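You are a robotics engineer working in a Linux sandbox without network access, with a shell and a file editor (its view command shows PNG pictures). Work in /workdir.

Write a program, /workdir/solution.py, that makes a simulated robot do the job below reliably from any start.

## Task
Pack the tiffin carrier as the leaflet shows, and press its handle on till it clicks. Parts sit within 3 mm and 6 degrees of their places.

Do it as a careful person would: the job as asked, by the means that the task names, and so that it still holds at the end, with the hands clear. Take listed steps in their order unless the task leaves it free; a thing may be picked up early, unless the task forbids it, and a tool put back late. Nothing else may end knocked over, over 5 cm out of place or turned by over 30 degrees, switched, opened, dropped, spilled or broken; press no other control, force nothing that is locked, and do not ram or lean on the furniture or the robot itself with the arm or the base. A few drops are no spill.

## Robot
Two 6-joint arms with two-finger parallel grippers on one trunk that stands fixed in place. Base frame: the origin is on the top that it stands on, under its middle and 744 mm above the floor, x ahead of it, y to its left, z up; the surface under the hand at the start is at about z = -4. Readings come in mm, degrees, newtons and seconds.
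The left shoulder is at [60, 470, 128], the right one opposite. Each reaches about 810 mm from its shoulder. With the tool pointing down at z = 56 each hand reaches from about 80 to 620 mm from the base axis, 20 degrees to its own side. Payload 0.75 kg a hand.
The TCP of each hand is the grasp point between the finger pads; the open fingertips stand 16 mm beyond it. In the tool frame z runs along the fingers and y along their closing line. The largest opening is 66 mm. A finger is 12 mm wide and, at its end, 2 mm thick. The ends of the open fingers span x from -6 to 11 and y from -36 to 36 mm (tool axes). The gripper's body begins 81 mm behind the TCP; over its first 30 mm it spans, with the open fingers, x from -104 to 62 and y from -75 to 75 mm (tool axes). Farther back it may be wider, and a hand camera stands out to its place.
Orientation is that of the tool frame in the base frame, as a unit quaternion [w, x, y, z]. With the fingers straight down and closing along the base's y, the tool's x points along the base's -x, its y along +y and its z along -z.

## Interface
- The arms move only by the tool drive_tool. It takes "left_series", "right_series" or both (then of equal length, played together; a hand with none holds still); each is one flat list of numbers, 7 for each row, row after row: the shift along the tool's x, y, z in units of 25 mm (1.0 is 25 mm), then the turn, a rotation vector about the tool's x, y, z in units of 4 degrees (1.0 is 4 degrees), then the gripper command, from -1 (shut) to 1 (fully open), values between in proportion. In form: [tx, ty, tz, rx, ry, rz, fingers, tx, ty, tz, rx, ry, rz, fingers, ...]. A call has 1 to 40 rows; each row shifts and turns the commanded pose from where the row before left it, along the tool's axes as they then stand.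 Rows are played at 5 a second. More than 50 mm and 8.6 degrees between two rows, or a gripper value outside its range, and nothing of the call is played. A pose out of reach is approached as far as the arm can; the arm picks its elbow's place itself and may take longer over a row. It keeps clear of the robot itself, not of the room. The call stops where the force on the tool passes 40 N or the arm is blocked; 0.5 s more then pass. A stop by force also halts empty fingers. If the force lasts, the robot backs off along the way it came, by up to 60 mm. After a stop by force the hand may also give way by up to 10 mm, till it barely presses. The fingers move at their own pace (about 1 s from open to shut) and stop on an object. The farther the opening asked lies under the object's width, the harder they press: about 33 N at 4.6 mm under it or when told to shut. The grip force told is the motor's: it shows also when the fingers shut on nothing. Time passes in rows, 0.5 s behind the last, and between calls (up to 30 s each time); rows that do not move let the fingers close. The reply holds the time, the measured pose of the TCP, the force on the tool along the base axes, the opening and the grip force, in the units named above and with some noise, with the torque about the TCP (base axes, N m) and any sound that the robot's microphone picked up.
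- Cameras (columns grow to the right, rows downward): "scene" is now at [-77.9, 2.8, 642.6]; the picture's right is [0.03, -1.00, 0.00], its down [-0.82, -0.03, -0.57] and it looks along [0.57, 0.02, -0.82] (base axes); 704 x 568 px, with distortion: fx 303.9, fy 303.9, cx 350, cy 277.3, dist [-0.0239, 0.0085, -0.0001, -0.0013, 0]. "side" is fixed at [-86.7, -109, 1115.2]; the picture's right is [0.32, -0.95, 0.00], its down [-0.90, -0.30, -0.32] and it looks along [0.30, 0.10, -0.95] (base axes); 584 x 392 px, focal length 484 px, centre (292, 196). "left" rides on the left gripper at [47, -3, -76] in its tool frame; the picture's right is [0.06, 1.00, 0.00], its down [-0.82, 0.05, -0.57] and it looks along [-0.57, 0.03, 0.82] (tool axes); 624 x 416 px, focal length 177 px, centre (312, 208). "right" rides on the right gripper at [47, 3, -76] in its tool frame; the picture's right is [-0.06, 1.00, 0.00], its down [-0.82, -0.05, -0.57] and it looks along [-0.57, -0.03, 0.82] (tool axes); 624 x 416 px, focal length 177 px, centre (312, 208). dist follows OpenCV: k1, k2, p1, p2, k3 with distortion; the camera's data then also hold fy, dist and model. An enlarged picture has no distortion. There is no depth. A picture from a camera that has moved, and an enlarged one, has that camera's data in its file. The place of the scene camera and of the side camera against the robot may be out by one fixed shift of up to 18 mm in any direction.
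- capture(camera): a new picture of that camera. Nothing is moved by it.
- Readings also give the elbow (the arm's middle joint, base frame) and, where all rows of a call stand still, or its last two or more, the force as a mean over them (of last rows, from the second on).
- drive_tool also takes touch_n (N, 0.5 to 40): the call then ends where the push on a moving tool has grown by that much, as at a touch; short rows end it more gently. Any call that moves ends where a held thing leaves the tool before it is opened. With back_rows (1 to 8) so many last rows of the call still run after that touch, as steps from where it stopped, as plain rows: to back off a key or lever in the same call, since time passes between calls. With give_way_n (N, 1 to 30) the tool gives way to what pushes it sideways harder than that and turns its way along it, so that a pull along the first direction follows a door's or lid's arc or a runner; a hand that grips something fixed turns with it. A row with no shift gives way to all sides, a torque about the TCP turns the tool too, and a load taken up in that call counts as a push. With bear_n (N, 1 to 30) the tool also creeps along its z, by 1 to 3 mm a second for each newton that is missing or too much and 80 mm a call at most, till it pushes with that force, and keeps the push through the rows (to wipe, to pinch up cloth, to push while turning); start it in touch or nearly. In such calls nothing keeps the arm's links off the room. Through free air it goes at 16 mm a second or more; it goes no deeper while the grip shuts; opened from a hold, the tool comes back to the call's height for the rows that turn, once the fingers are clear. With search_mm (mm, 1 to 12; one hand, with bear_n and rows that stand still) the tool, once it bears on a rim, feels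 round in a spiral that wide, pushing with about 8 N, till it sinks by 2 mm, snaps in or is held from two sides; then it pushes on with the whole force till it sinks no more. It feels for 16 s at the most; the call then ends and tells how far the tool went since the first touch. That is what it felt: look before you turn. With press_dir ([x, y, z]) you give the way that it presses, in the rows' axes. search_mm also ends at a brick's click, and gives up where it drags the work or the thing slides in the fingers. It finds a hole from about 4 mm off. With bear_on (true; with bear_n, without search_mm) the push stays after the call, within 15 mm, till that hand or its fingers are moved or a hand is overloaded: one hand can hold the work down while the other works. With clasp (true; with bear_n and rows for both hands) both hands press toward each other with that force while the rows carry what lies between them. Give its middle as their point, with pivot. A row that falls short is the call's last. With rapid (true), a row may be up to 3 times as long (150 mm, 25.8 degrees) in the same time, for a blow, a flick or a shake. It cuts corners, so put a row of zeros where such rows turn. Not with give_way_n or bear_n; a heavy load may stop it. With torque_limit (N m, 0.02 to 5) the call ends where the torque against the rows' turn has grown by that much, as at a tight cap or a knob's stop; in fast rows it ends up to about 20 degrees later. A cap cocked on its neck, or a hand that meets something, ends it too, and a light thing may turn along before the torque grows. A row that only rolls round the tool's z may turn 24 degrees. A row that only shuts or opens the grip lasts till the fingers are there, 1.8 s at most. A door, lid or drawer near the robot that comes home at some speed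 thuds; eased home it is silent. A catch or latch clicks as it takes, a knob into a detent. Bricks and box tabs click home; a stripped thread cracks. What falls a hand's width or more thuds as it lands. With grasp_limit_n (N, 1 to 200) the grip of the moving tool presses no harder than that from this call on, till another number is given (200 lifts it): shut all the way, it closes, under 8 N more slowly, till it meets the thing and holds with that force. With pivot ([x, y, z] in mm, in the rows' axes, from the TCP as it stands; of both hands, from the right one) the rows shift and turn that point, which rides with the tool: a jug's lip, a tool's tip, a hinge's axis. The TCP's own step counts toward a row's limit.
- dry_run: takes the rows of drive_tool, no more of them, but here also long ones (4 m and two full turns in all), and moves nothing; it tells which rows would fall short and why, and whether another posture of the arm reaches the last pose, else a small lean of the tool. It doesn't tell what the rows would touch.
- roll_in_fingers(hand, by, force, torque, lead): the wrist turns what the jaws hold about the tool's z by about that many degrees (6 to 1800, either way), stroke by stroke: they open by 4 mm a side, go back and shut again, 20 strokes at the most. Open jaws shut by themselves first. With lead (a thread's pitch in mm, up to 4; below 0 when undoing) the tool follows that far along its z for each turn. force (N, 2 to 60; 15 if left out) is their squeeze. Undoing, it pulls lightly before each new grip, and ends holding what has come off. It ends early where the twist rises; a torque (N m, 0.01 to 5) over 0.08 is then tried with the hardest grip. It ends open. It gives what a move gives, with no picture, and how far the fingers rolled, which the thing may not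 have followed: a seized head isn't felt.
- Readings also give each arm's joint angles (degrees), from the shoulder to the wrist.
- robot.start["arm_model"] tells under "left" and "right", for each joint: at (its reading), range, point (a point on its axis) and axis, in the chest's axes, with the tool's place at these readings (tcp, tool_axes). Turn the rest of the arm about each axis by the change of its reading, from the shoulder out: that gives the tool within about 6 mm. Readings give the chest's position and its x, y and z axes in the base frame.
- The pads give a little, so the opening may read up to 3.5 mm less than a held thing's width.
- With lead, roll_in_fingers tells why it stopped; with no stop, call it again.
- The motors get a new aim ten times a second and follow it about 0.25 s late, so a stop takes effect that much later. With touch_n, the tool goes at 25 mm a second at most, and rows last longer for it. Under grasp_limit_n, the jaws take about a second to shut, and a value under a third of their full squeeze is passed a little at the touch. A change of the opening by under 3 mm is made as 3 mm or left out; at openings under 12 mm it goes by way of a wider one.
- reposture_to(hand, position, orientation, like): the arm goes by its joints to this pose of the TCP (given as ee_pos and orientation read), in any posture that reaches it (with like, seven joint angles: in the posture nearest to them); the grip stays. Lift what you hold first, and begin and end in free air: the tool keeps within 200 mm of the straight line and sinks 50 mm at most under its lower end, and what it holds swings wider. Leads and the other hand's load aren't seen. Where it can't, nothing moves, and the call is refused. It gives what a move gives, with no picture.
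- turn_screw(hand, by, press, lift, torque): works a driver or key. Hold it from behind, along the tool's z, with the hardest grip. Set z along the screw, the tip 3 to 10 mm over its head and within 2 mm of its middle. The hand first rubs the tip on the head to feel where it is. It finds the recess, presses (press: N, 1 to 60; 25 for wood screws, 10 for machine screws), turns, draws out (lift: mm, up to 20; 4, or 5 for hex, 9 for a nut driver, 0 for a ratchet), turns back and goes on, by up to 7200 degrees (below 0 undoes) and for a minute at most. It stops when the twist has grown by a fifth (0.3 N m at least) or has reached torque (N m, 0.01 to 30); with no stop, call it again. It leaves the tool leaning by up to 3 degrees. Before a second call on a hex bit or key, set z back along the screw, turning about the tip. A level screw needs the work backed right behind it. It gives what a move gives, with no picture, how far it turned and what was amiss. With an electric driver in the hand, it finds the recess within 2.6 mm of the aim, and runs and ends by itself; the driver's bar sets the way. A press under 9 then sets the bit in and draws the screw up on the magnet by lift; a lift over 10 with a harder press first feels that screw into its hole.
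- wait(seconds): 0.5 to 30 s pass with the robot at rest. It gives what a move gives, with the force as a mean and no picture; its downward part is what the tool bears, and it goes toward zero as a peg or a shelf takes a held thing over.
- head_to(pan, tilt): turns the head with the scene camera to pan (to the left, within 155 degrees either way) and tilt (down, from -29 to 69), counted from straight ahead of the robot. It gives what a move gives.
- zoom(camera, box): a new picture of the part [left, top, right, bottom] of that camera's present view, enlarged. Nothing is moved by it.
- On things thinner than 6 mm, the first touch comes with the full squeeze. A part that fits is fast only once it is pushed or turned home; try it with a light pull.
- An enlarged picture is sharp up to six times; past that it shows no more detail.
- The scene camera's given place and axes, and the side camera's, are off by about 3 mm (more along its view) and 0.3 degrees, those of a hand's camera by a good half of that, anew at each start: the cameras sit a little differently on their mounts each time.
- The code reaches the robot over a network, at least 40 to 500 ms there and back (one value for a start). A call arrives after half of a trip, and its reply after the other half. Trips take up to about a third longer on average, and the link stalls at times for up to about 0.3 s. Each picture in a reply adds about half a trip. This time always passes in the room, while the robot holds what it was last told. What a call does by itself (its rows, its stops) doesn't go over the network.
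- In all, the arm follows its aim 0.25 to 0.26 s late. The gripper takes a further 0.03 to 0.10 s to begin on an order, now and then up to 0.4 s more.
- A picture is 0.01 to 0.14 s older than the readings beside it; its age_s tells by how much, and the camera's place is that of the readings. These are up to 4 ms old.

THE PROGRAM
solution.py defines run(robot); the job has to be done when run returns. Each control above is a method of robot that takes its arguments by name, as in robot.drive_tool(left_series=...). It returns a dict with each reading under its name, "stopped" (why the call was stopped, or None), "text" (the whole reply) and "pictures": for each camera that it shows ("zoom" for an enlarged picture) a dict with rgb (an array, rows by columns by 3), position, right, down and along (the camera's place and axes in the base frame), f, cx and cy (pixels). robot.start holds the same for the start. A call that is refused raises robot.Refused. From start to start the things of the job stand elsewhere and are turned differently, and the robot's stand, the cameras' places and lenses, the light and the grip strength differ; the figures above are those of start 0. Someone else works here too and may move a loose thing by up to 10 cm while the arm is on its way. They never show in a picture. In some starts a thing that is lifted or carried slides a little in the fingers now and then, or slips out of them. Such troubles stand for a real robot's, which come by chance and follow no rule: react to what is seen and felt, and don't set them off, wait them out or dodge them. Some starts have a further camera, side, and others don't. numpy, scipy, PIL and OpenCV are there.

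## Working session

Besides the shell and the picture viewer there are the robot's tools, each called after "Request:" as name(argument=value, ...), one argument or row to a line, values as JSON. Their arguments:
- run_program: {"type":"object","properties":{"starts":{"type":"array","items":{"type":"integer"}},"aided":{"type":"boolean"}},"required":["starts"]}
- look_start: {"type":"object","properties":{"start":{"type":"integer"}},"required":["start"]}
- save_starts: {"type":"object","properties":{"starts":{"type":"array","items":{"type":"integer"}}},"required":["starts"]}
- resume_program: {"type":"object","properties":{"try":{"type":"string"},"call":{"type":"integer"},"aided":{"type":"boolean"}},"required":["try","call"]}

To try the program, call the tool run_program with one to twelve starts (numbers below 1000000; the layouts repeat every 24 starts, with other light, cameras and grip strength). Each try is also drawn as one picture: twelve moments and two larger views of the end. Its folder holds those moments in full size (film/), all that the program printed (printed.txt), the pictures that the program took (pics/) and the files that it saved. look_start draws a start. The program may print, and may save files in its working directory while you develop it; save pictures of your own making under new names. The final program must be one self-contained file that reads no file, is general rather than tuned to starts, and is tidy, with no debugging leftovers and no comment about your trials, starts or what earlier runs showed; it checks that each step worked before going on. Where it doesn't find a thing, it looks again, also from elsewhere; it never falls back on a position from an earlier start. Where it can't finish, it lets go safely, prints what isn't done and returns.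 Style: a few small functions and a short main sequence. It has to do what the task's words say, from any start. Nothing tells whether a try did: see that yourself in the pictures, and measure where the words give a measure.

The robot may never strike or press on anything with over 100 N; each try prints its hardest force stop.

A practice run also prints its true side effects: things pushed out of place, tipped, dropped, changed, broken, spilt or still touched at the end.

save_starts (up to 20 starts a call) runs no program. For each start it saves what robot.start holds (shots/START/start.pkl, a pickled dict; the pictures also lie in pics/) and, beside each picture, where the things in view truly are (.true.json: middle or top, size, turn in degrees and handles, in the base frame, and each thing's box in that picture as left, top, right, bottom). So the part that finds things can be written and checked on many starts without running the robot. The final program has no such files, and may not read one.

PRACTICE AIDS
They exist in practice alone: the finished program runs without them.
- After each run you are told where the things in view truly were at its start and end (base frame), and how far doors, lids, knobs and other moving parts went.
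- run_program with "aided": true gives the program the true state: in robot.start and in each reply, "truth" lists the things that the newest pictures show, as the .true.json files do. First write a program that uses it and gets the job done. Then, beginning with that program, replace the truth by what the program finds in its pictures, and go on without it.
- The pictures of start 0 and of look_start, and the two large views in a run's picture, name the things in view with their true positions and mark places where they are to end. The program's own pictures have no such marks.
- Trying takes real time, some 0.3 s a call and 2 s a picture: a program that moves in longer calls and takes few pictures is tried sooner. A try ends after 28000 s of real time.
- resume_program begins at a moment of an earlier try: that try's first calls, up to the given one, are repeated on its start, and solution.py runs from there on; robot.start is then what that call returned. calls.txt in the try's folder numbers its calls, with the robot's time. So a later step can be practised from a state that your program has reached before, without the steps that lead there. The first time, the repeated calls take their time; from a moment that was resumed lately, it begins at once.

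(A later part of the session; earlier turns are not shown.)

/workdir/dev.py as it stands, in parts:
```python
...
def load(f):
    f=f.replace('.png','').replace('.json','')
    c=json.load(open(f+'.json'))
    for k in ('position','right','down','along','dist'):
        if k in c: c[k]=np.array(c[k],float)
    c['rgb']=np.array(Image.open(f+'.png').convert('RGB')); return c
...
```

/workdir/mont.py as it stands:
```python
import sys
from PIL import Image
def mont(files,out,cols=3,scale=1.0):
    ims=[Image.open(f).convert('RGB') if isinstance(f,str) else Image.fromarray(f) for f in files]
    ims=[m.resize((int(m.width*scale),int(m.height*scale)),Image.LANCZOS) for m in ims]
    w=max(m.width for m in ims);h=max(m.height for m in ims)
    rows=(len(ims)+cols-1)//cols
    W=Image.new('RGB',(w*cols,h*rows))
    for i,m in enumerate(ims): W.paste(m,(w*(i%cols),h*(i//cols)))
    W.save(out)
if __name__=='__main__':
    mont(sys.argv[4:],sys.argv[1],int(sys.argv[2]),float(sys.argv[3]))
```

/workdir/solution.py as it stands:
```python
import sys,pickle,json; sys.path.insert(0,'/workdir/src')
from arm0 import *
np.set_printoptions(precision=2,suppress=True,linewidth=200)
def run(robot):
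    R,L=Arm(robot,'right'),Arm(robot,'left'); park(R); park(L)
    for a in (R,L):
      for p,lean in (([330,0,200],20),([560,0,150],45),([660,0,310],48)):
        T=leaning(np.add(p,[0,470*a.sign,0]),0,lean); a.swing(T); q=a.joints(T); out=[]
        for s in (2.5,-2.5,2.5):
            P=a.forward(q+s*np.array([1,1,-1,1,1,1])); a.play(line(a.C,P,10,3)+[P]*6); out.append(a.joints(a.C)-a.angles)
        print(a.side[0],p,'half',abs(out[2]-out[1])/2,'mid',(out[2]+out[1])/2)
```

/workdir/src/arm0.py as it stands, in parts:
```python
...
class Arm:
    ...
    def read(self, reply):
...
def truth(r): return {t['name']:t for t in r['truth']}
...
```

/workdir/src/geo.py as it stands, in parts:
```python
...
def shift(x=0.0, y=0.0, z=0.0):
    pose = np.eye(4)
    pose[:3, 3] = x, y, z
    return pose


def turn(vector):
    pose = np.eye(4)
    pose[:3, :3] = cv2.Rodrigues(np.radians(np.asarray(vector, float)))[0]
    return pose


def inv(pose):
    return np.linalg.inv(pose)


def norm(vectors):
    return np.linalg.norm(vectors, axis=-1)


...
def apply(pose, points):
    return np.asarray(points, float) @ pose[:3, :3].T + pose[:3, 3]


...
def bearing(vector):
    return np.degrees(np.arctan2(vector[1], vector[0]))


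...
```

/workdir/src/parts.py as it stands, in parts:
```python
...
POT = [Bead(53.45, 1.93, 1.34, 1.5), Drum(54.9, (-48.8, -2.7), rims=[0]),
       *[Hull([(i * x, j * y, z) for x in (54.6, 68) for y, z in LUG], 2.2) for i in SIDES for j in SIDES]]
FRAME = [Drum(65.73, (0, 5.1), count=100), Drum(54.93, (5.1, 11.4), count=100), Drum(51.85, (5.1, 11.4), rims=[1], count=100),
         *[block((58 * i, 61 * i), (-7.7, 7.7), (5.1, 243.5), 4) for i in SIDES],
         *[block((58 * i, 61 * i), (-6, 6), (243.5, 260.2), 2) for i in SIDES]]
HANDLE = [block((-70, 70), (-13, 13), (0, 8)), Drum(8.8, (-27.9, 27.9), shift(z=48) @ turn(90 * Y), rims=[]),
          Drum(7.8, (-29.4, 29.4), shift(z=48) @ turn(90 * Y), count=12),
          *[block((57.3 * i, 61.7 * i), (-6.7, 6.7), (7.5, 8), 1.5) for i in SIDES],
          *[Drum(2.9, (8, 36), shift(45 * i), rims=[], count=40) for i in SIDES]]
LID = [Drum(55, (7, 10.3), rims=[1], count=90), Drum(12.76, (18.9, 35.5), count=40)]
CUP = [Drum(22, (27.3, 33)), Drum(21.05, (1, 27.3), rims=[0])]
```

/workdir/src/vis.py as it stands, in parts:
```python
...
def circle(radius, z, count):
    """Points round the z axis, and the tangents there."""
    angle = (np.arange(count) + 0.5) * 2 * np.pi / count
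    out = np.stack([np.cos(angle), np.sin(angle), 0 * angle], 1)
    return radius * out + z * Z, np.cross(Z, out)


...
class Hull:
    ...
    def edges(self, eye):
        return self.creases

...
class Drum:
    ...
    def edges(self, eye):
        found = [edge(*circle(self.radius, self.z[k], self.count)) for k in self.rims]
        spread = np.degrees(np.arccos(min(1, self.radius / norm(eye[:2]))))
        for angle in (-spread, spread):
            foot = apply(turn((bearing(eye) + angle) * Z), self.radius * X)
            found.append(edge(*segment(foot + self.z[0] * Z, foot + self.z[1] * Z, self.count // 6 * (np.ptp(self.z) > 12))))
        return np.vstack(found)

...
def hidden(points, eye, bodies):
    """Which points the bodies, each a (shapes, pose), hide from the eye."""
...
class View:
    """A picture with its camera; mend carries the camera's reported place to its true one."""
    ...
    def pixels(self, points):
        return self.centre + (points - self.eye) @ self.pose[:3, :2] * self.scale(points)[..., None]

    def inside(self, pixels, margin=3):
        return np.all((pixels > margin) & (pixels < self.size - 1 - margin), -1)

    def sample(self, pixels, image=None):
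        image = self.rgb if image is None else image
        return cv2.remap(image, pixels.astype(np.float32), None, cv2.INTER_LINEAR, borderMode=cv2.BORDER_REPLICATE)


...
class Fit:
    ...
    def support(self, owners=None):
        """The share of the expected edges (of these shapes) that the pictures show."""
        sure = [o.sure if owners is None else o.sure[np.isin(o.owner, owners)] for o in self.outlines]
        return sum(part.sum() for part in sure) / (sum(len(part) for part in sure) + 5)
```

```bash
cd /workdir && for f in src/vis.py src/parts.py dev.py lay.py; do echo "=== $f"; cat $f; done; ls runs
```

```text
=== src/vis.py
from geo import *
from itertools import product
from scipy.spatial import ConvexHull


# ---------------------------------------------------------------- shapes: their edges and what they hide

def circle(radius, z, count):
    """Points round the z axis, and the tangents there."""
    angle = (np.arange(count) + 0.5) * 2 * np.pi / count
    out = np.stack([np.cos(angle), np.sin(angle), 0 * angle], 1)
    return radius * out + z * Z, np.cross(Z, out)


def segment(a, b, count):
    part = (np.arange(count)[:, None] + 0.7) / (count + 0.4)
    return a + part * (b - a), np.tile(unit(b - a), (count, 1))


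def edge(points, tangents, aside=0.0, shade=0.0):
    """Rows of point, tangent, mm to one side in the picture, and the side that is lighter (0: either)."""
    return np.c_[points, tangents, np.full(len(points), aside), np.full(len(points), shade)]


class Hull:
    """A convex solid with these corners."""

    def __init__(self, corners, pitch=3.0):
        hull, found = ConvexHull(np.array(corners, float)), []
        self.planes, self.pose = np.unique(hull.equations.round(6), axis=0), np.eye(4)
        for i, neighbours in enumerate(hull.neighbors):
            for j in neighbours[neighbours > i]:
                if hull.equations[i, :3] @ hull.equations[j, :3] < 0.85:
                    a, b = hull.points[np.intersect1d(hull.simplices[i], hull.simplices[j])]
                    found.append(edge(*segment(a, b, round(norm(b - a) / pitch))))
        self.creases = np.vstack(found)

    def edges(self, eye):
        return self.creases

    def span(self, points, rays):
        """From where to where each ray runs inside the shape."""
        rate = rays @ self.planes[:, :3].T
        meets = -(points @ self.planes[:, :3].T + self.planes[:, 3] + 0.1) / rate
        return np.where(rate < 0, meets, -np.inf).max(1), np.where(rate > 0, meets, np.inf).min(1)

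    def distance(self, points):
        return (points @ self.planes[:, :3].T + self.planes[:, 3]).max(1)


def block(x, y, z, pitch=3.0):
    return Hull(list(product(x, y, z)), pitch)


class Drum:
    def __init__(self, radius, z, pose=np.eye(4), rims=(0, 1), count=60):
        self.radius, self.z, self.pose, self.rims, self.count = radius, z, pose, rims, count

    def edges(self, eye):
        found = [edge(*circle(self.radius, self.z[k], self.count)) for k in self.rims]
        spread = np.degrees(np.arccos(min(1, self.radius / norm(eye[:2]))))
        for angle in (-spread, spread):
            foot = apply(turn((bearing(eye) + angle) * Z), self.radius * X)
            found.append(edge(*segment(foot + self.z[0] * Z, foot + self.z[1] * Z, self.count // 6 * (np.ptp(self.z) > 12))))
        return np.vstack(found)

    def span(self, points, rays):
        flat = np.sum(rays[:, :2] ** 2, 1)
        middle = -np.sum(points[:, :2] * rays[:, :2], 1) / flat
        half = np.sqrt(np.maximum(0, middle**2 - (norm(points[:, :2]) ** 2 - (self.radius - 0.1) ** 2) / flat))
        ends = np.sort([(z - points[:, 2]) / rays[:, 2] for z in (self.z[0] + 0.1, self.z[1] - 0.1)], 0)
        return np.maximum(middle - half, ends[0]), np.minimum(middle + half, ends[1])

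    def distance(self, points):
        above = np.maximum(self.z[0] - points[:, 2], points[:, 2] - self.z[1])
        return np.hypot(np.maximum(0, norm(points[:, :2]) - self.radius), np.maximum(0, above))


class Bead(Drum):
    """The dark rim of a pot: a ring of this half width and half height, with its top at z = 0."""

    def __init__(self, radius, width, height, p=1.2):
        super().__init__(radius - width, (-2 * height, -height))
        self.middle, self.half, self.p = circle(radius, -height, 120), (width, height), p

    def edges(self, eye):
        points, tangents = self.middle
        up = abs(unit(np.cross(tangents, eye - points))[:, 2])
        aside = np.linalg.norm(np.c_[np.sqrt(1 - up**2), up] * self.half, self.p, axis=1)
        return np.vstack([edge(points, tangents, side * aside, side) for side in (-1, 1)])


def hidden(points, eye, bodies):
    """Which points the bodies, each a (shapes, pose), hide from the eye."""
    covered = np.zeros(len(points), bool)
    for shapes, pose in bodies:
        for shape in shapes:
            back = inv(pose @ shape.pose)
            local = apply(back, points)
            enter, leave = shape.span(local, apply(back, eye) - local + 1e-9)
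            covered |= np.maximum(enter, 0) < np.minimum(leave, 1)
    return covered


# ---------------------------------------------------------------- pictures, and fitting shapes to them

class View:
    """A picture with its camera; mend carries the camera's reported place to its true one."""

    def __init__(self, picture, mend=np.eye(4)):
        pose = shift(*picture["position"])
        axes = np.column_stack([picture[name] for name in ("right", "down", "along")])
        pose[:3, :3] = Rotation.from_matrix(axes).as_matrix()
        self.pose, self.f = mend @ pose, picture["f"]
        self.centre = np.array([picture["cx"], picture["cy"]]) - 0.5
        self.rgb = cv2.GaussianBlur(np.asarray(picture["rgb"], np.float32), (0, 0), 0.7)
        self.size = np.array(self.rgb.shape[1::-1])

    @property
    def eye(self):
        return self.pose[:3, 3]

    def scale(self, points):
        """Pixels to a millimetre at these points."""
        return self.f / np.maximum(1, (points - self.eye) @ self.pose[:3, 2])

    def pixels(self, points):
        return self.centre + (points - self.eye) @ self.pose[:3, :2] * self.scale(points)[..., None]

    def inside(self, pixels, margin=3):
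        return np.all((pixels > margin) & (pixels < self.size - 1 - margin), -1)

    def sample(self, pixels, image=None):
        image = self.rgb if image is None else image
        return cv2.remap(image, pixels.astype(np.float32), None, cv2.INTER_LINEAR, borderMode=cv2.BORDER_REPLICATE)


class Outline:
    """The edges of a body that one view should show, and the picture's edges within reach (mm) of each."""

    def __init__(self, view, shapes, pose, others, reach):
        rows = []
        for shape in shapes:
            found = shape.edges(apply(inv(pose @ shape.pose), view.eye))
            rows.append(np.c_[apply(shape.pose, found[:, :3]), found[:, 3:6] @ shape.pose[:3, :3].T, found[:, 6:]])
        owner = np.repeat(np.arange(len(rows)), [len(found) for found in rows])
        rows = np.vstack(rows)
        points = apply(pose, rows[:, :3])
        self.seen = seen = view.inside(view.pixels(points)) & ~hidden(points, view.eye, [(shapes, pose), *others])
        rows, points = rows[seen], points[seen]
        self.view, self.local, self.owner, self.scale = view, rows[:, :3], owner[seen], view.scale(points)
        self.origin = view.pixels(points)
        along = unit(view.pixels(points + 0.1 * rows[:, 3:6] @ pose[:3, :3].T) - self.origin)
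        self.normal = along[:, ::-1] * [1, -1]
        self.aside = rows[:, 6] * self.scale
        if len(rows):
            self.scan(along, rows[:, 7], int(reach * np.median(self.scale)) + 4)

    def scan(self, along, shade, reach):
        steps = np.arange(-reach - 2, reach + 3)
        across = self.origin[:, None] + (self.aside[:, None] + steps)[..., None] * self.normal[:, None]
        strips = np.array([self.view.sample(across + k * along[:, None]) for k in (-3, -1.5, 0, 1.5, 3)])
        profile = strips.mean(0)
        slope = (profile[:, 2:] - profile[:, :-2]) / 2
        size = norm(slope) * (shade[:, None] * slope.sum(2) >= 0)
        before, here, after = size[:, :-2], size[:, 1:-1], size[:, 2:]
        clean = np.maximum(0, here - norm(strips[4] - strips[0])[:, 2:-2] / 4)
        self.weight = (here > before) * (here >= after) * clean**2 / (clean**2 + 36)
        self.offset = steps[2:-2] + np.clip((after - before) / (4 * here - 2 * before - 2 * after + 1e-6), -1, 1)

    def moved(self, pose):
        return np.sum((self.view.pixels(apply(pose, self.local)) - self.origin) * self.normal, 1)

    def pull(self, pose, blur):
        """For each edge point, the pixels to the picture's edge nearby, and how surely there is one."""
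        gap = self.offset - self.moved(pose)[:, None]
        weight = self.weight * np.exp(-0.5 * (gap / np.maximum(0.9, blur * self.scale)[:, None]) ** 2)
        total = weight.sum(1)
        return (weight * gap).sum(1) / (total + 1e-9), np.minimum(1, total)


def nudge(twist):
    return shift(*twist[:3]) @ turn(twist[3:])


class Fit:
    """A body's pose, fitted to the views from a guess that is good to about slack (3 mm, 3 degrees)."""

    def __init__(self, shapes, guess, views, slack, others=(), reach=4.0, start=np.zeros(6)):
        twist, stiffness = np.array(start, float), np.diag(1 / np.square(slack, dtype=float))
        for blur in np.geomspace(reach / 2, 0.25, max(2, round(2 * np.log(2 * reach)))):
            self.outlines = [Outline(view, shapes, guess @ nudge(twist), others, 3 * blur) for view in views]
            self.outlines = [outline for outline in self.outlines if len(outline.local)]
            probes = [guess @ nudge(twist + step) for step in 0.01 * np.eye(6)]
            slopes = [np.stack([o.moved(probe) for probe in probes], 1) / 0.01 for o in self.outlines]
            for _ in range(4):
                matrix, vector = stiffness.copy(), -stiffness @ twist
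                for outline, slope in zip(self.outlines, slopes):
                    gap, outline.sure = outline.pull(guess @ nudge(twist), blur)
                    weighted = slope.T * outline.sure / (4 + (2 * blur * outline.scale) ** 2)
                    matrix, vector = matrix + weighted @ slope, vector + weighted @ gap
                twist += np.linalg.solve(matrix, vector)
        self.twist, self.pose = twist, guess @ nudge(twist)
        self.doubt = np.sqrt(np.diag(inv(matrix)))

    def support(self, owners=None):
        """The share of the expected edges (of these shapes) that the pictures show."""
        sure = [o.sure if owners is None else o.sure[np.isin(o.owner, owners)] for o in self.outlines]
        return sum(part.sum() for part in sure) / (sum(len(part) for part in sure) + 5)
=== src/parts.py
from vis import *

SIDES = (-1, 1)
LUG = [(9.45, -8.4), (12.65, -8.4), (12.65, -21), (12, -21), (9.45, -14.9)]
POT = [Bead(53.45, 1.93, 1.34, 1.5), Drum(54.9, (-48.8, -2.7), rims=[0]),
       *[Hull([(i * x, j * y, z) for x in (54.6, 68) for y, z in LUG], 2.2) for i in SIDES for j in SIDES]]
FRAME = [Drum(65.73, (0, 5.1), count=100), Drum(54.93, (5.1, 11.4), count=100), Drum(51.85, (5.1, 11.4), rims=[1], count=100),
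         *[block((58 * i, 61 * i), (-7.7, 7.7), (5.1, 243.5), 4) for i in SIDES],
         *[block((58 * i, 61 * i), (-6, 6), (243.5, 260.2), 2) for i in SIDES]]
HANDLE = [block((-70, 70), (-13, 13), (0, 8)), Drum(8.8, (-27.9, 27.9), shift(z=48) @ turn(90 * Y), rims=[]),
          Drum(7.8, (-29.4, 29.4), shift(z=48) @ turn(90 * Y), count=12),
          *[block((57.3 * i, 61.7 * i), (-6.7, 6.7), (7.5, 8), 1.5) for i in SIDES],
          *[Drum(2.9, (8, 36), shift(45 * i), rims=[], count=40) for i in SIDES]]
LID = [Drum(55, (7, 10.3), rims=[1], count=90), Drum(12.76, (18.9, 35.5), count=40)]
CUP = [Drum(22, (27.3, 33)), Drum(21.05, (1, 27.3), rims=[0])]
=== dev.py
import json,glob,pickle,os,cv2,numpy as np
from PIL import Image
from mont import mont
np.set_printoptions(precision=2,suppress=True,linewidth=200)
def load(f):
    f=f.replace('.png','').replace('.json','')
    c=json.load(open(f+'.json'))
    for k in ('position','right','down','along','dist'):
        if k in c: c[k]=np.array(c[k],float)
    c['rgb']=np.array(Image.open(f+'.png').convert('RGB')); return c
def proj(c,P):
    d=np.asarray(P,float)-c['position']; z=d@c['along']
    return np.stack([c['cx']+c['f']*(d@c['right'])/z,c['cy']+c['f']*(d@c['down'])/z],-1)
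import sys; sys.path.insert(0,'/workdir/src')
def overlay(fit,k=0,up=2,crop=True,bright=1.0):
    o=fit.outlines[k]; v=o.view
    from geo import apply
    px=v.pixels(apply(fit.pose,o.local))+o.aside[:,None]*o.normal
    im=cv2.resize((255*(np.clip(v.rgb,0,255)/255)**bright).astype(np.uint8),None,fx=up,fy=up,interpolation=cv2.INTER_CUBIC)
    for p,s in zip(px,o.sure):
        q=((p+0.5)*up-0.5)*16
        cv2.circle(im,(int(q[0]),int(q[1])),18,(0,255,0) if s>0.4 else (255,0,0),-1,cv2.LINE_AA,4)
    if crop:
        a=np.maximum(0,px.min(0)*up-25).astype(int); b=(px.max(0)*up+25).astype(int); im=im[a[1]:b[1],a[0]:b[0]]
    return np.ascontiguousarray(im)
def tile(ims,out,cols,h=500):
    ims=[cv2.resize(m,None,fx=min(h/m.shape[0],1.25*h/m.shape[1]),fy=min(h/m.shape[0],1.25*h/m.shape[1]),interpolation=cv2.INTER_AREA) for m in ims]
    mont(ims,out,cols)
=== lay.py
import json,glob,pickle,os,sys
for s in [int(a) for a in sys.argv[1:]]:
    d=pickle.load(open(f'shots/{s}/start.pkl','rb'))
    T={}
    for c in d['pictures']:
      for t in json.load(open(f'shots/{s}/pics/000_{c}.true.json'))['things']: T[t['name']]=t
    o=f'{s:2d} '
    for n in ['tiffin frame','yellow tiffin pot','green tiffin pot','blue tiffin pot','pink tiffin pot','chilli sauce cup','tiffin lid','carrying handle']:
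        t=T.get(n)
        if not t: o+='| ?? '; continue
        o+='|%3d %4d'%tuple(t['centre'][:2])+(' %4d'%t['yaw'] if 'cup' not in n and 'lid' not in n else '')+(' T%d'%t['tilt'] if t['tilt'] else '')+('*' if abs(t['foot_top_z'][0]-T['tiffin frame']['foot_top_z'][0])<3 and 'frame' not in n else '')
    print(o, 'f',int(d['pictures']['scene']['f']), T.get('tiffin leaflet',{}).get('centre'))
003_start1
004_start1
005_start1
006_start1
007_start0
007_start11
007_start13
007_start14
007_start15
007_start18
007_start22
007_start23
007_start30
007_start4
007_start5
007_start7
008_start1
009_start1
009_start2
009_start3
009_start8
```

View /workdir/start0/pics/000_scene.png

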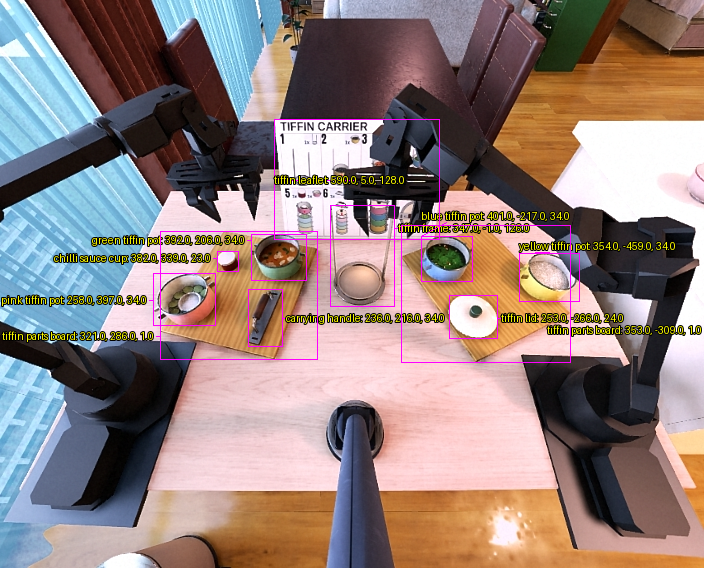

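```bash
cd /workdir && python3 lay.py 0 1 2 3 4 5 7 8 9 10 11 12 13 14 15 16 17 18 19 20 22 23 30; ls runs/007_start0 runs/007_start0/pics; cat runs/007_start0/truth.json | head -c 2500; cat mont.py
```

```text
 0 |347   -1  -82|354 -459  -93|392  206 -101|401 -217  -63|258  397  -45|382  339|253 -266|236  216  -11 f 303 [590.0, 5.0, 128.0]
 1 |380   15  -91|272 -433    4|414  226  -95|357 -154  -74|226  434   65|431  391|165 -149 T8|258  221   -5 f 319 [604.0, 38.0, 126.0]
 2 |406  -30  -91|377 -430    4|439  195 -101|420 -250  -75|235  374   29|425  385|209 -298|283  205  -11 f 330 [630.0, -18.0, 129.0]
 3 |380  -71  -83|292 -484  177|450  180 -109|433 -374   99|337  358 -109|493  312|203 -255|297  213  -19 f 319 [618.0, -61.0, 129.0]
 4 |368  -76  -96|278 -471   35|395  139  -95|417 -280  -75|273  331  -24|402  324|171 -279|139   22   89 T96 f 340 [598.0, -84.0, 123.0]
 5 |371  -80  -91|248 -477  -65|451  145 -104|410 -371  140|535  317  -89|490    2*|200 -252|296  163  -14 f 301 [621.0, -85.0, 128.0]
 7 |393   67  -73|274 -378  -98|391  307 -105|469 -260 -136|234  530 -140|388  467|202 -150|236  328  -15 f 382 [601.0, 132.0, 125.0]
 8 |371   50  -90|284 -353  137|434  267 -101|405 -170  -91|371  454  -10|477  427|166 -117|278  277  -11 f 289 [609.0, 42.0, 126.0]
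 9 |347   16  -92|266 -389  -84|403  212 -101|402 -368   92|320  413  -96|422  398|188 -196|247  223  -11 f 329 [602.0, 50.0, 130.0]
10 |376   60  -70|427 -310 -164|415  290 -102|431 -158  -75|295  497   83|496  438|221 -257|259  302  -12 f 317 [608.0, 96.0, 131.0]
11 |355  -95  -97|254 -498   49|401  122 -101|392 -299  -82|238  319   71|398  239|220 -307|245  131  -11 f 290 [589.0, -66.0, 124.0]
12 |360  -21  -86|337 -426  109|387  188 -101|411 -222  -78|322  394 -123|433  337|159 -159 T7|231  199  -11 f 318 [605.0, -1.0, 124.0]
13 |402  -83  -93|260 -521  133|419  140 -103|445 -352    7|265  334  102|446  282|125 -294 T7|264  156  -13 f 337 [614.0, -53.0, 124.0]
14 |384  -10 -103|312 -366  176|464  212 -107|340 -190   65|306  424   -3|555  340|178 -190|310  238  -17 f 320 [639.0, 5.0, 125.0]
15 |357   86  -87|242 -332  167|404  327  -92|342  -85  -63|302  486  169|417  431|196 -121|248  313   -2 f 343 None
16 |363  -37  -89|307 -405  -34|422  186  -96|401 -216  -82|321  354  171|460  342|211 -192|266  182   -6 f 354 [606.0, -36.0, 124.0]
17 |392  -62  -86|376 -465 -105|423  162  -99|413 -266  -74|237  355  125|427  286|156 -233 T8|267  167   -9 f 350 [627.0, -55.0, 126.0]
18 |409  -67  -80|411 -481  168|417  157 -111|440 -287  -68|298  358   41|432  279|195 -303|266  195  -21 f 275 [621.0, -62.0, 129.0]
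19 |364   12  -91|347 -418 -138|423  258 -103|479 -247 -161|316  475  -62|512  413|197 -200|268  273  -13 f 345 [605.0, 32.0, 126.0]
20 |377  -55  -84|392 -467  -34|429  142  -98|428 -260  -70|270  337 -163|439  282|182 -281|272  145   -8 f 381 [625.0, -35.0, 124.0]
22 |406   16 -100|338 -335  152|436  217 -113|393 -159  -89|282  433  -49|503  388|144 -113 T12*|183  251   79 T83* f 366 [626.0, -27.0, 124.0]
23 |372  -48  -90|341 -440   12|420  171 -100|401 -267  -73|176  330  -84 T8|491  269|221 -289|264  179  -10 f 303 [620.0, -12.0, 129.0]
30 |371  -81  -96|231 -505 -122|426  137 -115|385 -243 -180|421  330  126|531  242|190 -316|277  185  -25 f 312 [622.0, -63.0, 125.0]
runs/007_start0:
calls.txt
film
film.png
log.pkl
pics
printed.txt
solution.py
truth.json

runs/007_start0/pics:
000_left.json
000_left.png
000_right.json
000_right.png
000_scene.json
000_scene.png
000_side.json
000_side.png
008_scene.json
008_scene.png
009_zoom.json
009_zoom.png
010_zoom.json
010_zoom.png
011_zoom.json
011_zoom.png
012_zoom.json
012_zoom.png
013_zoom.json
013_zoom.png
014_zoom.json
014_zoom.png
015_zoom.json
015_zoom.png
016_zoom.json
016_zoom.png
017_zoom.json
017_zoom.png
018_zoom.json
018_zoom.png
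019_zoom.json
019_zoom.png
020_zoom.json
020_zoom.png
021_zoom.json
021_zoom.png
[{"name": "tiffin frame", "centre": [347.0, -1.0, 126.0], "size": [132.0, 132.0, 261.0], "yaw": -82.0, "tilt": 0, "foot_top_z": [-4.0, 257.0]}, {"name": "yellow tiffin pot", "centre": [354.0, -459.0, 34.0], "size": [136.0, 112.0, 57.0], "yaw": -93.0, "tilt": 0, "foot_top_z": [5.0, 63.0]}, {"name": "green tiffin pot", "centre": [392.0, 206.0, 34.0], "size": [136.0, 112.0, 57.0], "yaw": -101.0, "tilt": 0, "foot_top_z": [6.0, 63.0]}, {"name": "blue tiffin pot", "centre": [401.0, -217.0, 34.0], "size": [136.0, 112.0, 57.0], "yaw": -63.0, "tilt": 0, "foot_top_z": [6.0, 63.0]}, {"name": "pink tiffin pot", "centre": [258.0, 397.0, 34.0], "size": [136.0, 112.0, 57.0], "yaw": -45.0, "tilt": 0, "foot_top_z": [6.0, 63.0]}, {"name": "chilli sauce cup", "centre": [382.0, 339.0, 23.0], "size": [44.0, 44.0, 34.0], "yaw": 81.0, "tilt": 0, "foot_top_z": [6.0, 40.0]}, {"name": "tiffin lid", "centre": [253.0, -266.0, 24.0], "size": [110.0, 110.0, 36.0], "yaw": -154.0, "tilt": 0, "foot_top_z": [6.0, 42.0]}, {"name": "carrying handle", "centre": [236.0, 216.0, 34.0], "size": [140.0, 26.0, 57.0], "yaw": -11.0, "tilt": 0, "foot_top_z": [6.0, 63.0]}, {"name": "tiffin parts board", "centre": [353.0, -309.0, 1.0], "size": [280.0, 320.0, 10.0], "yaw": -63.0, "tilt": 0, "foot_top_z": [-4.0, 6.0]}, {"name": "tiffin parts board", "centre": [321.0, 286.0, 1.0], "size": [280.0, 320.0, 10.0], "yaw": -101.0, "tilt": 0, "foot_top_z": [-4.0, 6.0]}]import sys
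from PIL import Image
def mont(files,out,cols=3,scale=1.0):
    ims=[Image.open(f).convert('RGB') if isinstance(f,str) else Image.fromarray(f) for f in files]
    ims=[m.resize((int(m.width*scale),int(m.height*scale)),Image.LANCZOS) for m in ims]
    w=max(m.width for m in ims);h=max(m.height for m in ims)
    rows=(len(ims)+cols-1)//cols
    W=Image.new('RGB',(w*cols,h*rows))
    for i,m in enumerate(ims): W.paste(m,(w*(i%cols),h*(i//cols)))
    W.save(out)
if __name__=='__main__':
    mont(sys.argv[4:],sys.argv[1],int(sys.argv[2]),float(sys.argv[3]))
```

```bash
cd /workdir && python3 mont.py pics/m.png 4 0.62 $(for s in 0 4 7 13 22 23; do echo runs/007_start$s/pics/009_zoom.png runs/007_start$s/pics/010_zoom.png; done) && ls runs/007_start4/pics | head -20; cat runs/007_start0/pics/009_zoom.json; cat runs/007_start0/solution.py
```

```text
000_left.json
000_left.png
000_right.json
000_right.png
000_scene.json
000_scene.png
000_side.json
000_side.png
008_scene.json
008_scene.png
009_zoom.json
009_zoom.png
010_zoom.json
010_zoom.png
011_zoom.json
011_zoom.png
012_zoom.json
012_zoom.png
013_zoom.json
013_zoom.png
{"position": [-77.6, 0.1, 642.9], "right": [0.0013, -1.0, 0.0], "down": [-0.8191, -0.0011, -0.5737], "along": [0.5737, 0.0007, -0.8191], "f": 515.6, "cx": 601.1, "cy": 271.3, "age_s": 0.043}import sys,pickle,json; sys.path.insert(0,'/workdir/src')
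from arm0 import *
def run(robot):
    R,L=Arm(robot,'right'),Arm(robot,'left'); park(R); park(L)
    robot.head_to(pan=0,tilt=55)
    r=robot.capture(camera='scene'); sc=r['pictures']['scene']; T=truth(r); json.dump(r['truth'],open('truth.json','w'))
    for box in ([0,120,410,450],[294,120,704,450]): robot.zoom(camera='scene',box=box)
    for n,rad in (('tiffin frame',175),('yellow tiffin pot',100),('green tiffin pot',90),('blue tiffin pot',90),('pink tiffin pot',100),('chilli sauce cup',60),('tiffin lid',80),('carrying handle',95)):
        zoom_at(robot,'scene',sc,T[n]['centre'],rad)
    f=np.array(T['tiffin frame']['centre'])
    zoom_at(robot,'scene',sc,f+[0,0,110],70); zoom_at(robot,'scene',sc,f-[0,0,110],80)
    zoom_at(robot,'scene',sc,f+[220,0,10],230)
    pickle.dump(LOG,open('log.pkl','wb'))
```

View /workdir/pics/m.png

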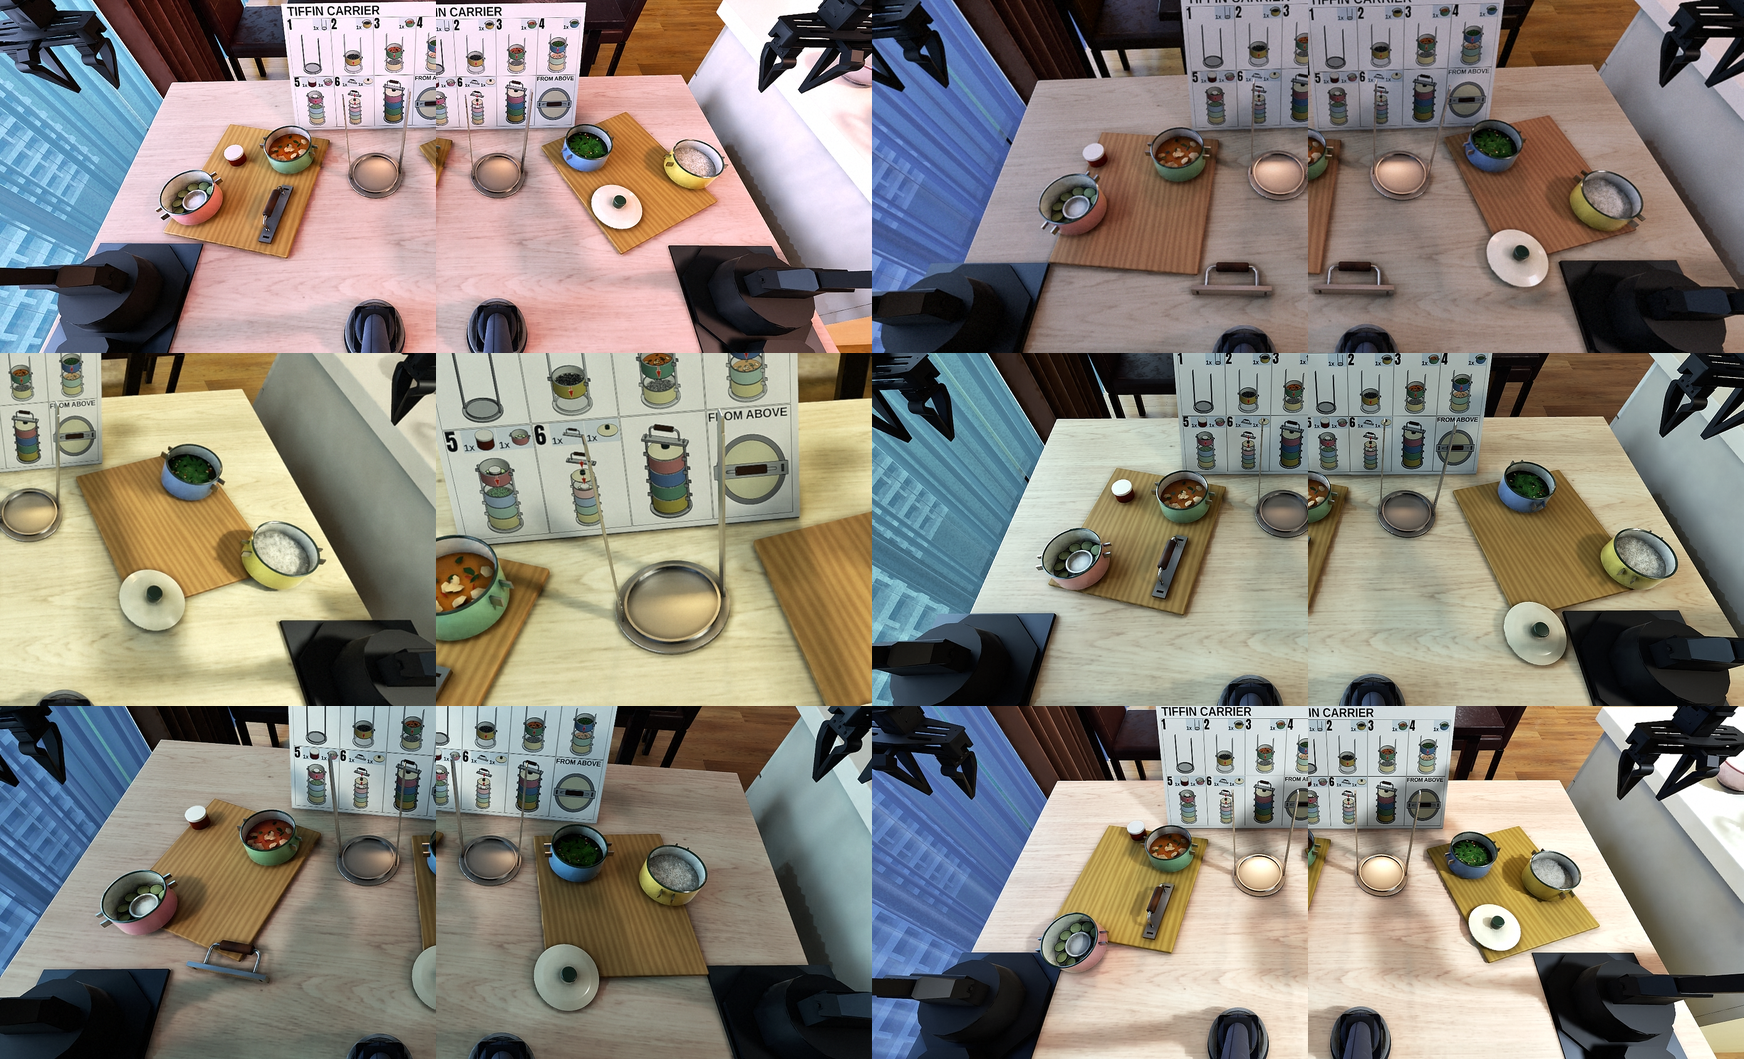

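```bash
cd /workdir && python3 - <<'EOF'
s=open('src/vis.py').read()
old=s[s.index("        rows = []\n        for shape in shapes:\n            found = shape.edges"):s.index("        rows, points = rows[seen], points[seen]")]
new='''        rows, owner = edges_seen(shapes, pose, view.eye, others)
        points = apply(pose, rows[:, :3])
        seen = view.inside(view.pixels(points))
'''
s=s.replace(old,new)
s=s.replace('''# ---------------------------------------------------------------- pictures, and''','''def edges_seen(shapes, pose, eye, others=()):
    """The edges of a body that show from the eye, in the body's axes, and the number of the shape that has each."""
    rows = []
    for shape in shapes:
        found = shape.edges(apply(inv(pose @ shape.pose), eye))
        rows.append(np.c_[apply(shape.pose, found[:, :3]), found[:, 3:6] @ shape.pose[:3, :3].T, found[:, 6:]])
    owner = np.repeat(np.arange(len(rows)), [len(found) for found in rows])
    rows = np.vstack(rows)
    seen = ~hidden(apply(pose, rows[:, :3]), eye, [(shapes, pose), *others])
    return rows[seen], owner[seen]


# ---------------------------------------------------------------- pictures, and''')
open('src/vis.py','w').write(s)
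EOF
cat > src/det.py <<'EOF'
from parts import *
from scipy import ndimage

def edge_maps(view):
    """For each of twelve directions, how much more clearly than its surroundings each pixel has an edge that way."""
    dy, dx = np.gradient(np.log(view.rgb + 20), axis=(0, 1))
    field = ndimage.gaussian_filter(((dx + 1j * dy) ** 2).sum(2), 0.8)
    maps = []
    for k in range(12):
        clear = abs(field) / (abs(field) + 0.004) * np.exp(-5 * (1 + np.cos(np.angle(field) - k * np.pi / 6)))
        clear = cv2.GaussianBlur(cv2.dilate(clear, np.ones((3, 3))), (0, 0), 1)
        maps.append(np.pad((clear - cv2.GaussianBlur(clear, (0, 0), 10))[1:-1, 1:-1], 1))
    return np.array(maps, np.float32)


def sweep(view, shapes, attitudes, centres, count):
    """The poses where the picture's edges look most like a body that stands in one of the attitudes."""
    maps, found = edge_maps(view), []
    steps = np.array(list(product(range(-80, 80, 4), range(-80, 80, 4), [0])))
    for centre, attitude in product(centres, attitudes):
        pose = shift(*centre) @ attitude
        rows = edges_seen(shapes, pose, view.eye)[0]
        rows = rows[:: len(rows) // 70 + 1]
        points = apply(pose, rows[:, :3])
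        along = view.pixels(points + rows[:, 3:6] @ pose[:3, :3].T) - view.pixels(points)
        way = np.rint(bearing(along.T) / 15).astype(int) % 12
        x, y, z = np.float32((points - view.eye) @ view.pose[:3, :3]).T[..., None] + np.float32(steps @ view.pose[:3, :3]).T[:, None]
        column, row = (np.clip(w / z * view.f + c + 0.5, 0, size - 1).astype(int) for w, c, size in zip((x, y), view.centre, view.size))
        score = maps[way[:, None], row, column].mean(0).reshape(40, 40)
        for i in np.flatnonzero((score == ndimage.maximum_filter(score, 15)) & (score > 0.08)):
            found.append((score.flat[i], shift(*steps[i]) @ pose))
    best = []
    for score, pose in sorted(found, key=lambda item: -item[0]):
        if len(best) < count and all(norm(pose[:3, 3] - other[:3, 3]) > 25 for _, other in best):
            best.append((score, pose))
    return best
EOF
cat > t1.py <<'EOF'
from dev import *
from det import *
import time
for s in (0,4,5,7,11,13,14,15,18,22,23,30):
    d=f'runs/007_start{s}'; T={t['name']:t for t in json.load(open(d+'/truth.json'))}
    zs=sorted(glob.glob(d+'/pics/*zoom.png')); V=[View(load(z)) for z in zs[:2]]
    out=f'{s:2d} '
    for kind,shapes,atts,names in (('frame',FRAME[:3],[shift(z=-5)],['tiffin frame']),('pot',POT[:2],[shift(z=62)],[n for n in T if 'pot' in n]),('lid',LID,[shift(z=3)],['tiffin lid']),('cup',CUP,[shift(z=3)],['chilli sauce cup']),
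        ('handle',HANDLE[:3]+HANDLE[5:],[shift(z=3)@turn(a*Z) for a in range(0,180,5)] if s not in (4,22) else [shift(z=10)@turn(a*Z)@turn(90*X) for a in range(0,360,5)],['carrying handle'])):
        t=time.time(); c=[]
        for v,sg in zip(V,(1,-1)):
            c+=sweep(v,shapes,atts,[(x,sg*y) for x in (160,320,480,640) for y in (0,160,320,480,640)],8)
        c.sort(key=lambda i:-i[0])
        mid=lambda p:apply(p,[0,0,28 if kind=='handle' else 0])[:2]
        tr=[max([sc for sc,p in c if norm(mid(p)-T[n]['centre'][:2])<30]+[0]) for n in names]
        fa=[(sc,p) for sc,p in c if all(norm(mid(p)-T[n]['centre'][:2])>=30 for n in names)]
        out+=f'| {kind} {min(tr):.2f} vs {fa[0][0]:.2f} {fa[0][1][:2,3].astype(int)} '
    print(out,'%.1fs'%(time.time()-t),flush=True)
EOF
export OMP_NUM_THREADS=1; python3 t1.py
```

```text
 0 | frame 0.41 vs 0.40 [ 264 -276] | pot 0.48 vs 0.47 [ 236 -252] | lid 0.63 vs 0.30 [ 444 -240] | cup 0.64 vs 0.44 [612 -60] | handle 0.31 vs 0.31 [580 -20]  4.8s
 4 | frame 0.37 vs 0.29 [ 164 -280] | pot 0.45 vs 0.43 [ 144 -256] | lid 0.58 vs 0.29 [288 356] | cup 0.61 vs 0.43 [568  72] | handle 0.25 vs 0.35 [592  20]  9.6s
 5 | frame 0.43 vs 0.35 [ 196 -264] | pot 0.46 vs 0.43 [ 172 -244] | lid 0.59 vs 0.27 [ 440 -412] | cup 0.61 vs 0.44 [612  60] | handle 0.37 vs 0.32 [ 592 -116]  5.4s
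 7 | frame 0.40 vs 0.25 [ 524 -296] | pot 0.47 vs 0.40 [ 180 -148] | lid 0.57 vs 0.26 [388 296] | cup 0.59 vs 0.42 [616  72] | handle 0.38 vs 0.29 [ 180 -448]  4.6s
11 | frame 0.45 vs 0.35 [ 232 -300] | pot 0.49 vs 0.50 [ 204 -276] | lid 0.60 vs 0.28 [ 436 -312] | cup 0.58 vs 0.41 [ 608 -120] | handle 0.30 vs 0.31 [ 100 -692]  4.8s
13 | frame 0.42 vs 0.27 [456 144] | pot 0.48 vs 0.39 [ 104 -280] | lid 0.49 vs 0.27 [668 112] | cup 0.64 vs 0.41 [ 620 -120] | handle 0.34 vs 0.31 [ 584 -196]  4.9s
14 | frame 0.41 vs 0.29 [ 188 -184] | pot 0.45 vs 0.48 [ 164 -168] | lid 0.60 vs 0.28 [340 472] | cup 0.46 vs 0.44 [660 -36] | handle 0.36 vs 0.30 [636 144]  4.8s
15 | frame 0.39 vs 0.28 [ 192 -120] | pot 0.41 vs 0.44 [ 168 -112] | lid 0.56 vs 0.28 [320 528] | cup 0.51 vs 0.40 [612  56] | handle 0.35 vs 0.29 [612  68]  4.7s
18 | frame 0.43 vs 0.36 [ 192 -304] | pot 0.47 vs 0.45 [ 168 -276] | lid 0.60 vs 0.29 [320 392] | cup 0.60 vs 0.43 [564 100] | handle 0.34 vs 0.34 [  84 -696]  4.8s
22 | frame 0.40 vs 0.25 [320 460] | pot 0.45 vs 0.43 [ 136 -112] | lid 0.45 vs 0.30 [312 456] | cup 0.58 vs 0.37 [640 -84] | handle 0.00 vs 0.33 [ 716 -704]  9.0s
23 | frame 0.45 vs 0.36 [ 228 -284] | pot 0.45 vs 0.48 [ 200 -256] | lid 0.62 vs 0.39 [196 368] | cup 0.44 vs 0.48 [636 -56] | handle 0.31 vs 0.34 [184 496]  5.4s
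30 | frame 0.43 vs 0.32 [ 196 -320] | pot 0.45 vs 0.45 [ 176 -292] | lid 0.60 vs 0.34 [ 428 -264] | cup 0.45 vs 0.44 [ 636 -120] | handle 0.35 vs 0.29 [184 456]  5.4s
```

```bash
cd /workdir && cat > t2.py <<'EOF'
from dev import *
from det import *
import colorsys
for s in (0,4,5,7,11,13,14,15,18,22,23,30):
    d=f'runs/007_start{s}'; T={t['name']:t for t in json.load(open(d+'/truth.json'))}
    zs=sorted(glob.glob(d+'/pics/*zoom.png'))
    out=f'{s:2d} '
    def col(v,P):
        c=np.median(v.sample(v.pixels(P)[None])[0],0); h,sa,va=colorsys.rgb_to_hsv(*c); return '%3d %.2f %3d|'%(h*360,sa,va)
    for k,n,shapes,z in ((3,'yellow tiffin pot',POT[:2],62),(4,'green tiffin pot',POT[:2],62),(5,'blue tiffin pot',POT[:2],62),(6,'pink tiffin pot',POT[:2],62),(7,'chilli sauce cup',CUP,5),(8,'tiffin lid',LID,5),(9,'carrying handle',HANDLE,5)):
        v=View(load(zs[k])); c=T[n]['centre']
        if k==9 and s in (4,22): continue
        cand=sweep(v,shapes,[shift(z=z)@turn(T[n]['yaw']*Z)],[c[:2]],3)
        f=max([Fit(shapes,p,[v],[9,9,9,5,5,3],reach=6) for _,p in cand],key=lambda f:f.support()); p=f.pose
        face=p@turn(bearing(apply(inv(p),v.eye))*Z)
        if k<7: out+=col(v,np.array([apply(face@turn(a*Z),[55,0,z]) for a in (-50,-25,0,25,50) for z in (-15,-30)]))
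        if k==7: out+=col(v,np.array([apply(face@turn(a*Z),[21,0,z]) for a in (-50,-25,0,25,50) for z in (10,18)]))+col(v,apply(p,circle(12,33,10)[0]))
        if k==8: out+=col(v,apply(p,circle(7,35,10)[0]))+col(v,apply(p,circle(40,12,10)[0]))
        if k==9: out+=col(v,apply(p,[[x,0,48] for x in range(-20,21,5)]))
    print(out)
EOF
export OMP_NUM_THREADS=1; python3 t2.py; python3 mont.py pics/m.png 4 0.55 $(for s in 0 4 7 13 22 23 15 18; do ls runs/007_start$s/pics/*zoom.png | sed -n 10p; done)
```

```text
 0  44 0.60 224| 91 0.29 120|228 0.31 163|  8 0.62 194|  4 0.99  69|283 0.08 239|128 0.31  57|  5 0.13 254| 12 0.68  49|
 4  43 0.53 129|101 0.30  86|219 0.38  99|  8 0.45 117|  1 0.95  50|255 0.08 211|148 0.35  36| 15 0.11 202|
 5  59 0.48 110|134 0.30 103|211 0.33 105|  9 0.42 135|355 0.78  35|196 0.11 198|137 0.34  43| 67 0.07 194| 26 0.62  45|
 7  57 0.49 193|109 0.31 147|215 0.34 157| 17 0.52 158|  3 0.84  61| 79 0.07 234|127 0.31  46| 58 0.18 201| 22 0.50  73|
11  53 0.62 210| 92 0.42 104|210 0.36 209| 11 0.62 157|  8 1.00  65| 39 0.03 221|147 0.52  46| 40 0.13 220| 20 0.73  32|
13  54 0.46 122|114 0.28  94|214 0.47 132| 14 0.45 133|  9 0.93  46|172 0.07 247|132 0.28  51| 62 0.14 189| 18 0.52  36|
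14  52 0.58 123|100 0.37 107|194 0.39  98|  9 0.46 139|  8 0.99  50|156 0.07 194|141 0.44  37| 75 0.20 176| 19 0.67  53|
15  38 0.55 135| 91 0.35  78|182 0.12  70|358 0.51 127|359 0.90  42|313 0.04 230| 93 0.31  37| 27 0.28 183| 13 0.71  54|
18  54 0.61 169| 88 0.34  95|221 0.36 112| 16 0.67 141| 12 0.98  64| 51 0.02 254|153 0.50  35| 39 0.10 186|  8 0.62  36|
22  48 0.54 106| 99 0.35  83|207 0.64 124|359 0.45 120|  8 0.96  37|178 0.06 230|154 0.49  28|104 0.09 139|
23  46 0.71 115|116 0.27  92|215 0.38  98| 12 0.33 147|  4 0.99  37|195 0.04 215|140 0.39  64| 62 0.07 249| 23 0.65  63|
30  54 0.48 145| 99 0.35  98|207 0.41 147|  3 0.46 147|  8 1.00  57|215 0.06 224|145 0.44  44| 43 0.09 192| 16 0.63  49|
```

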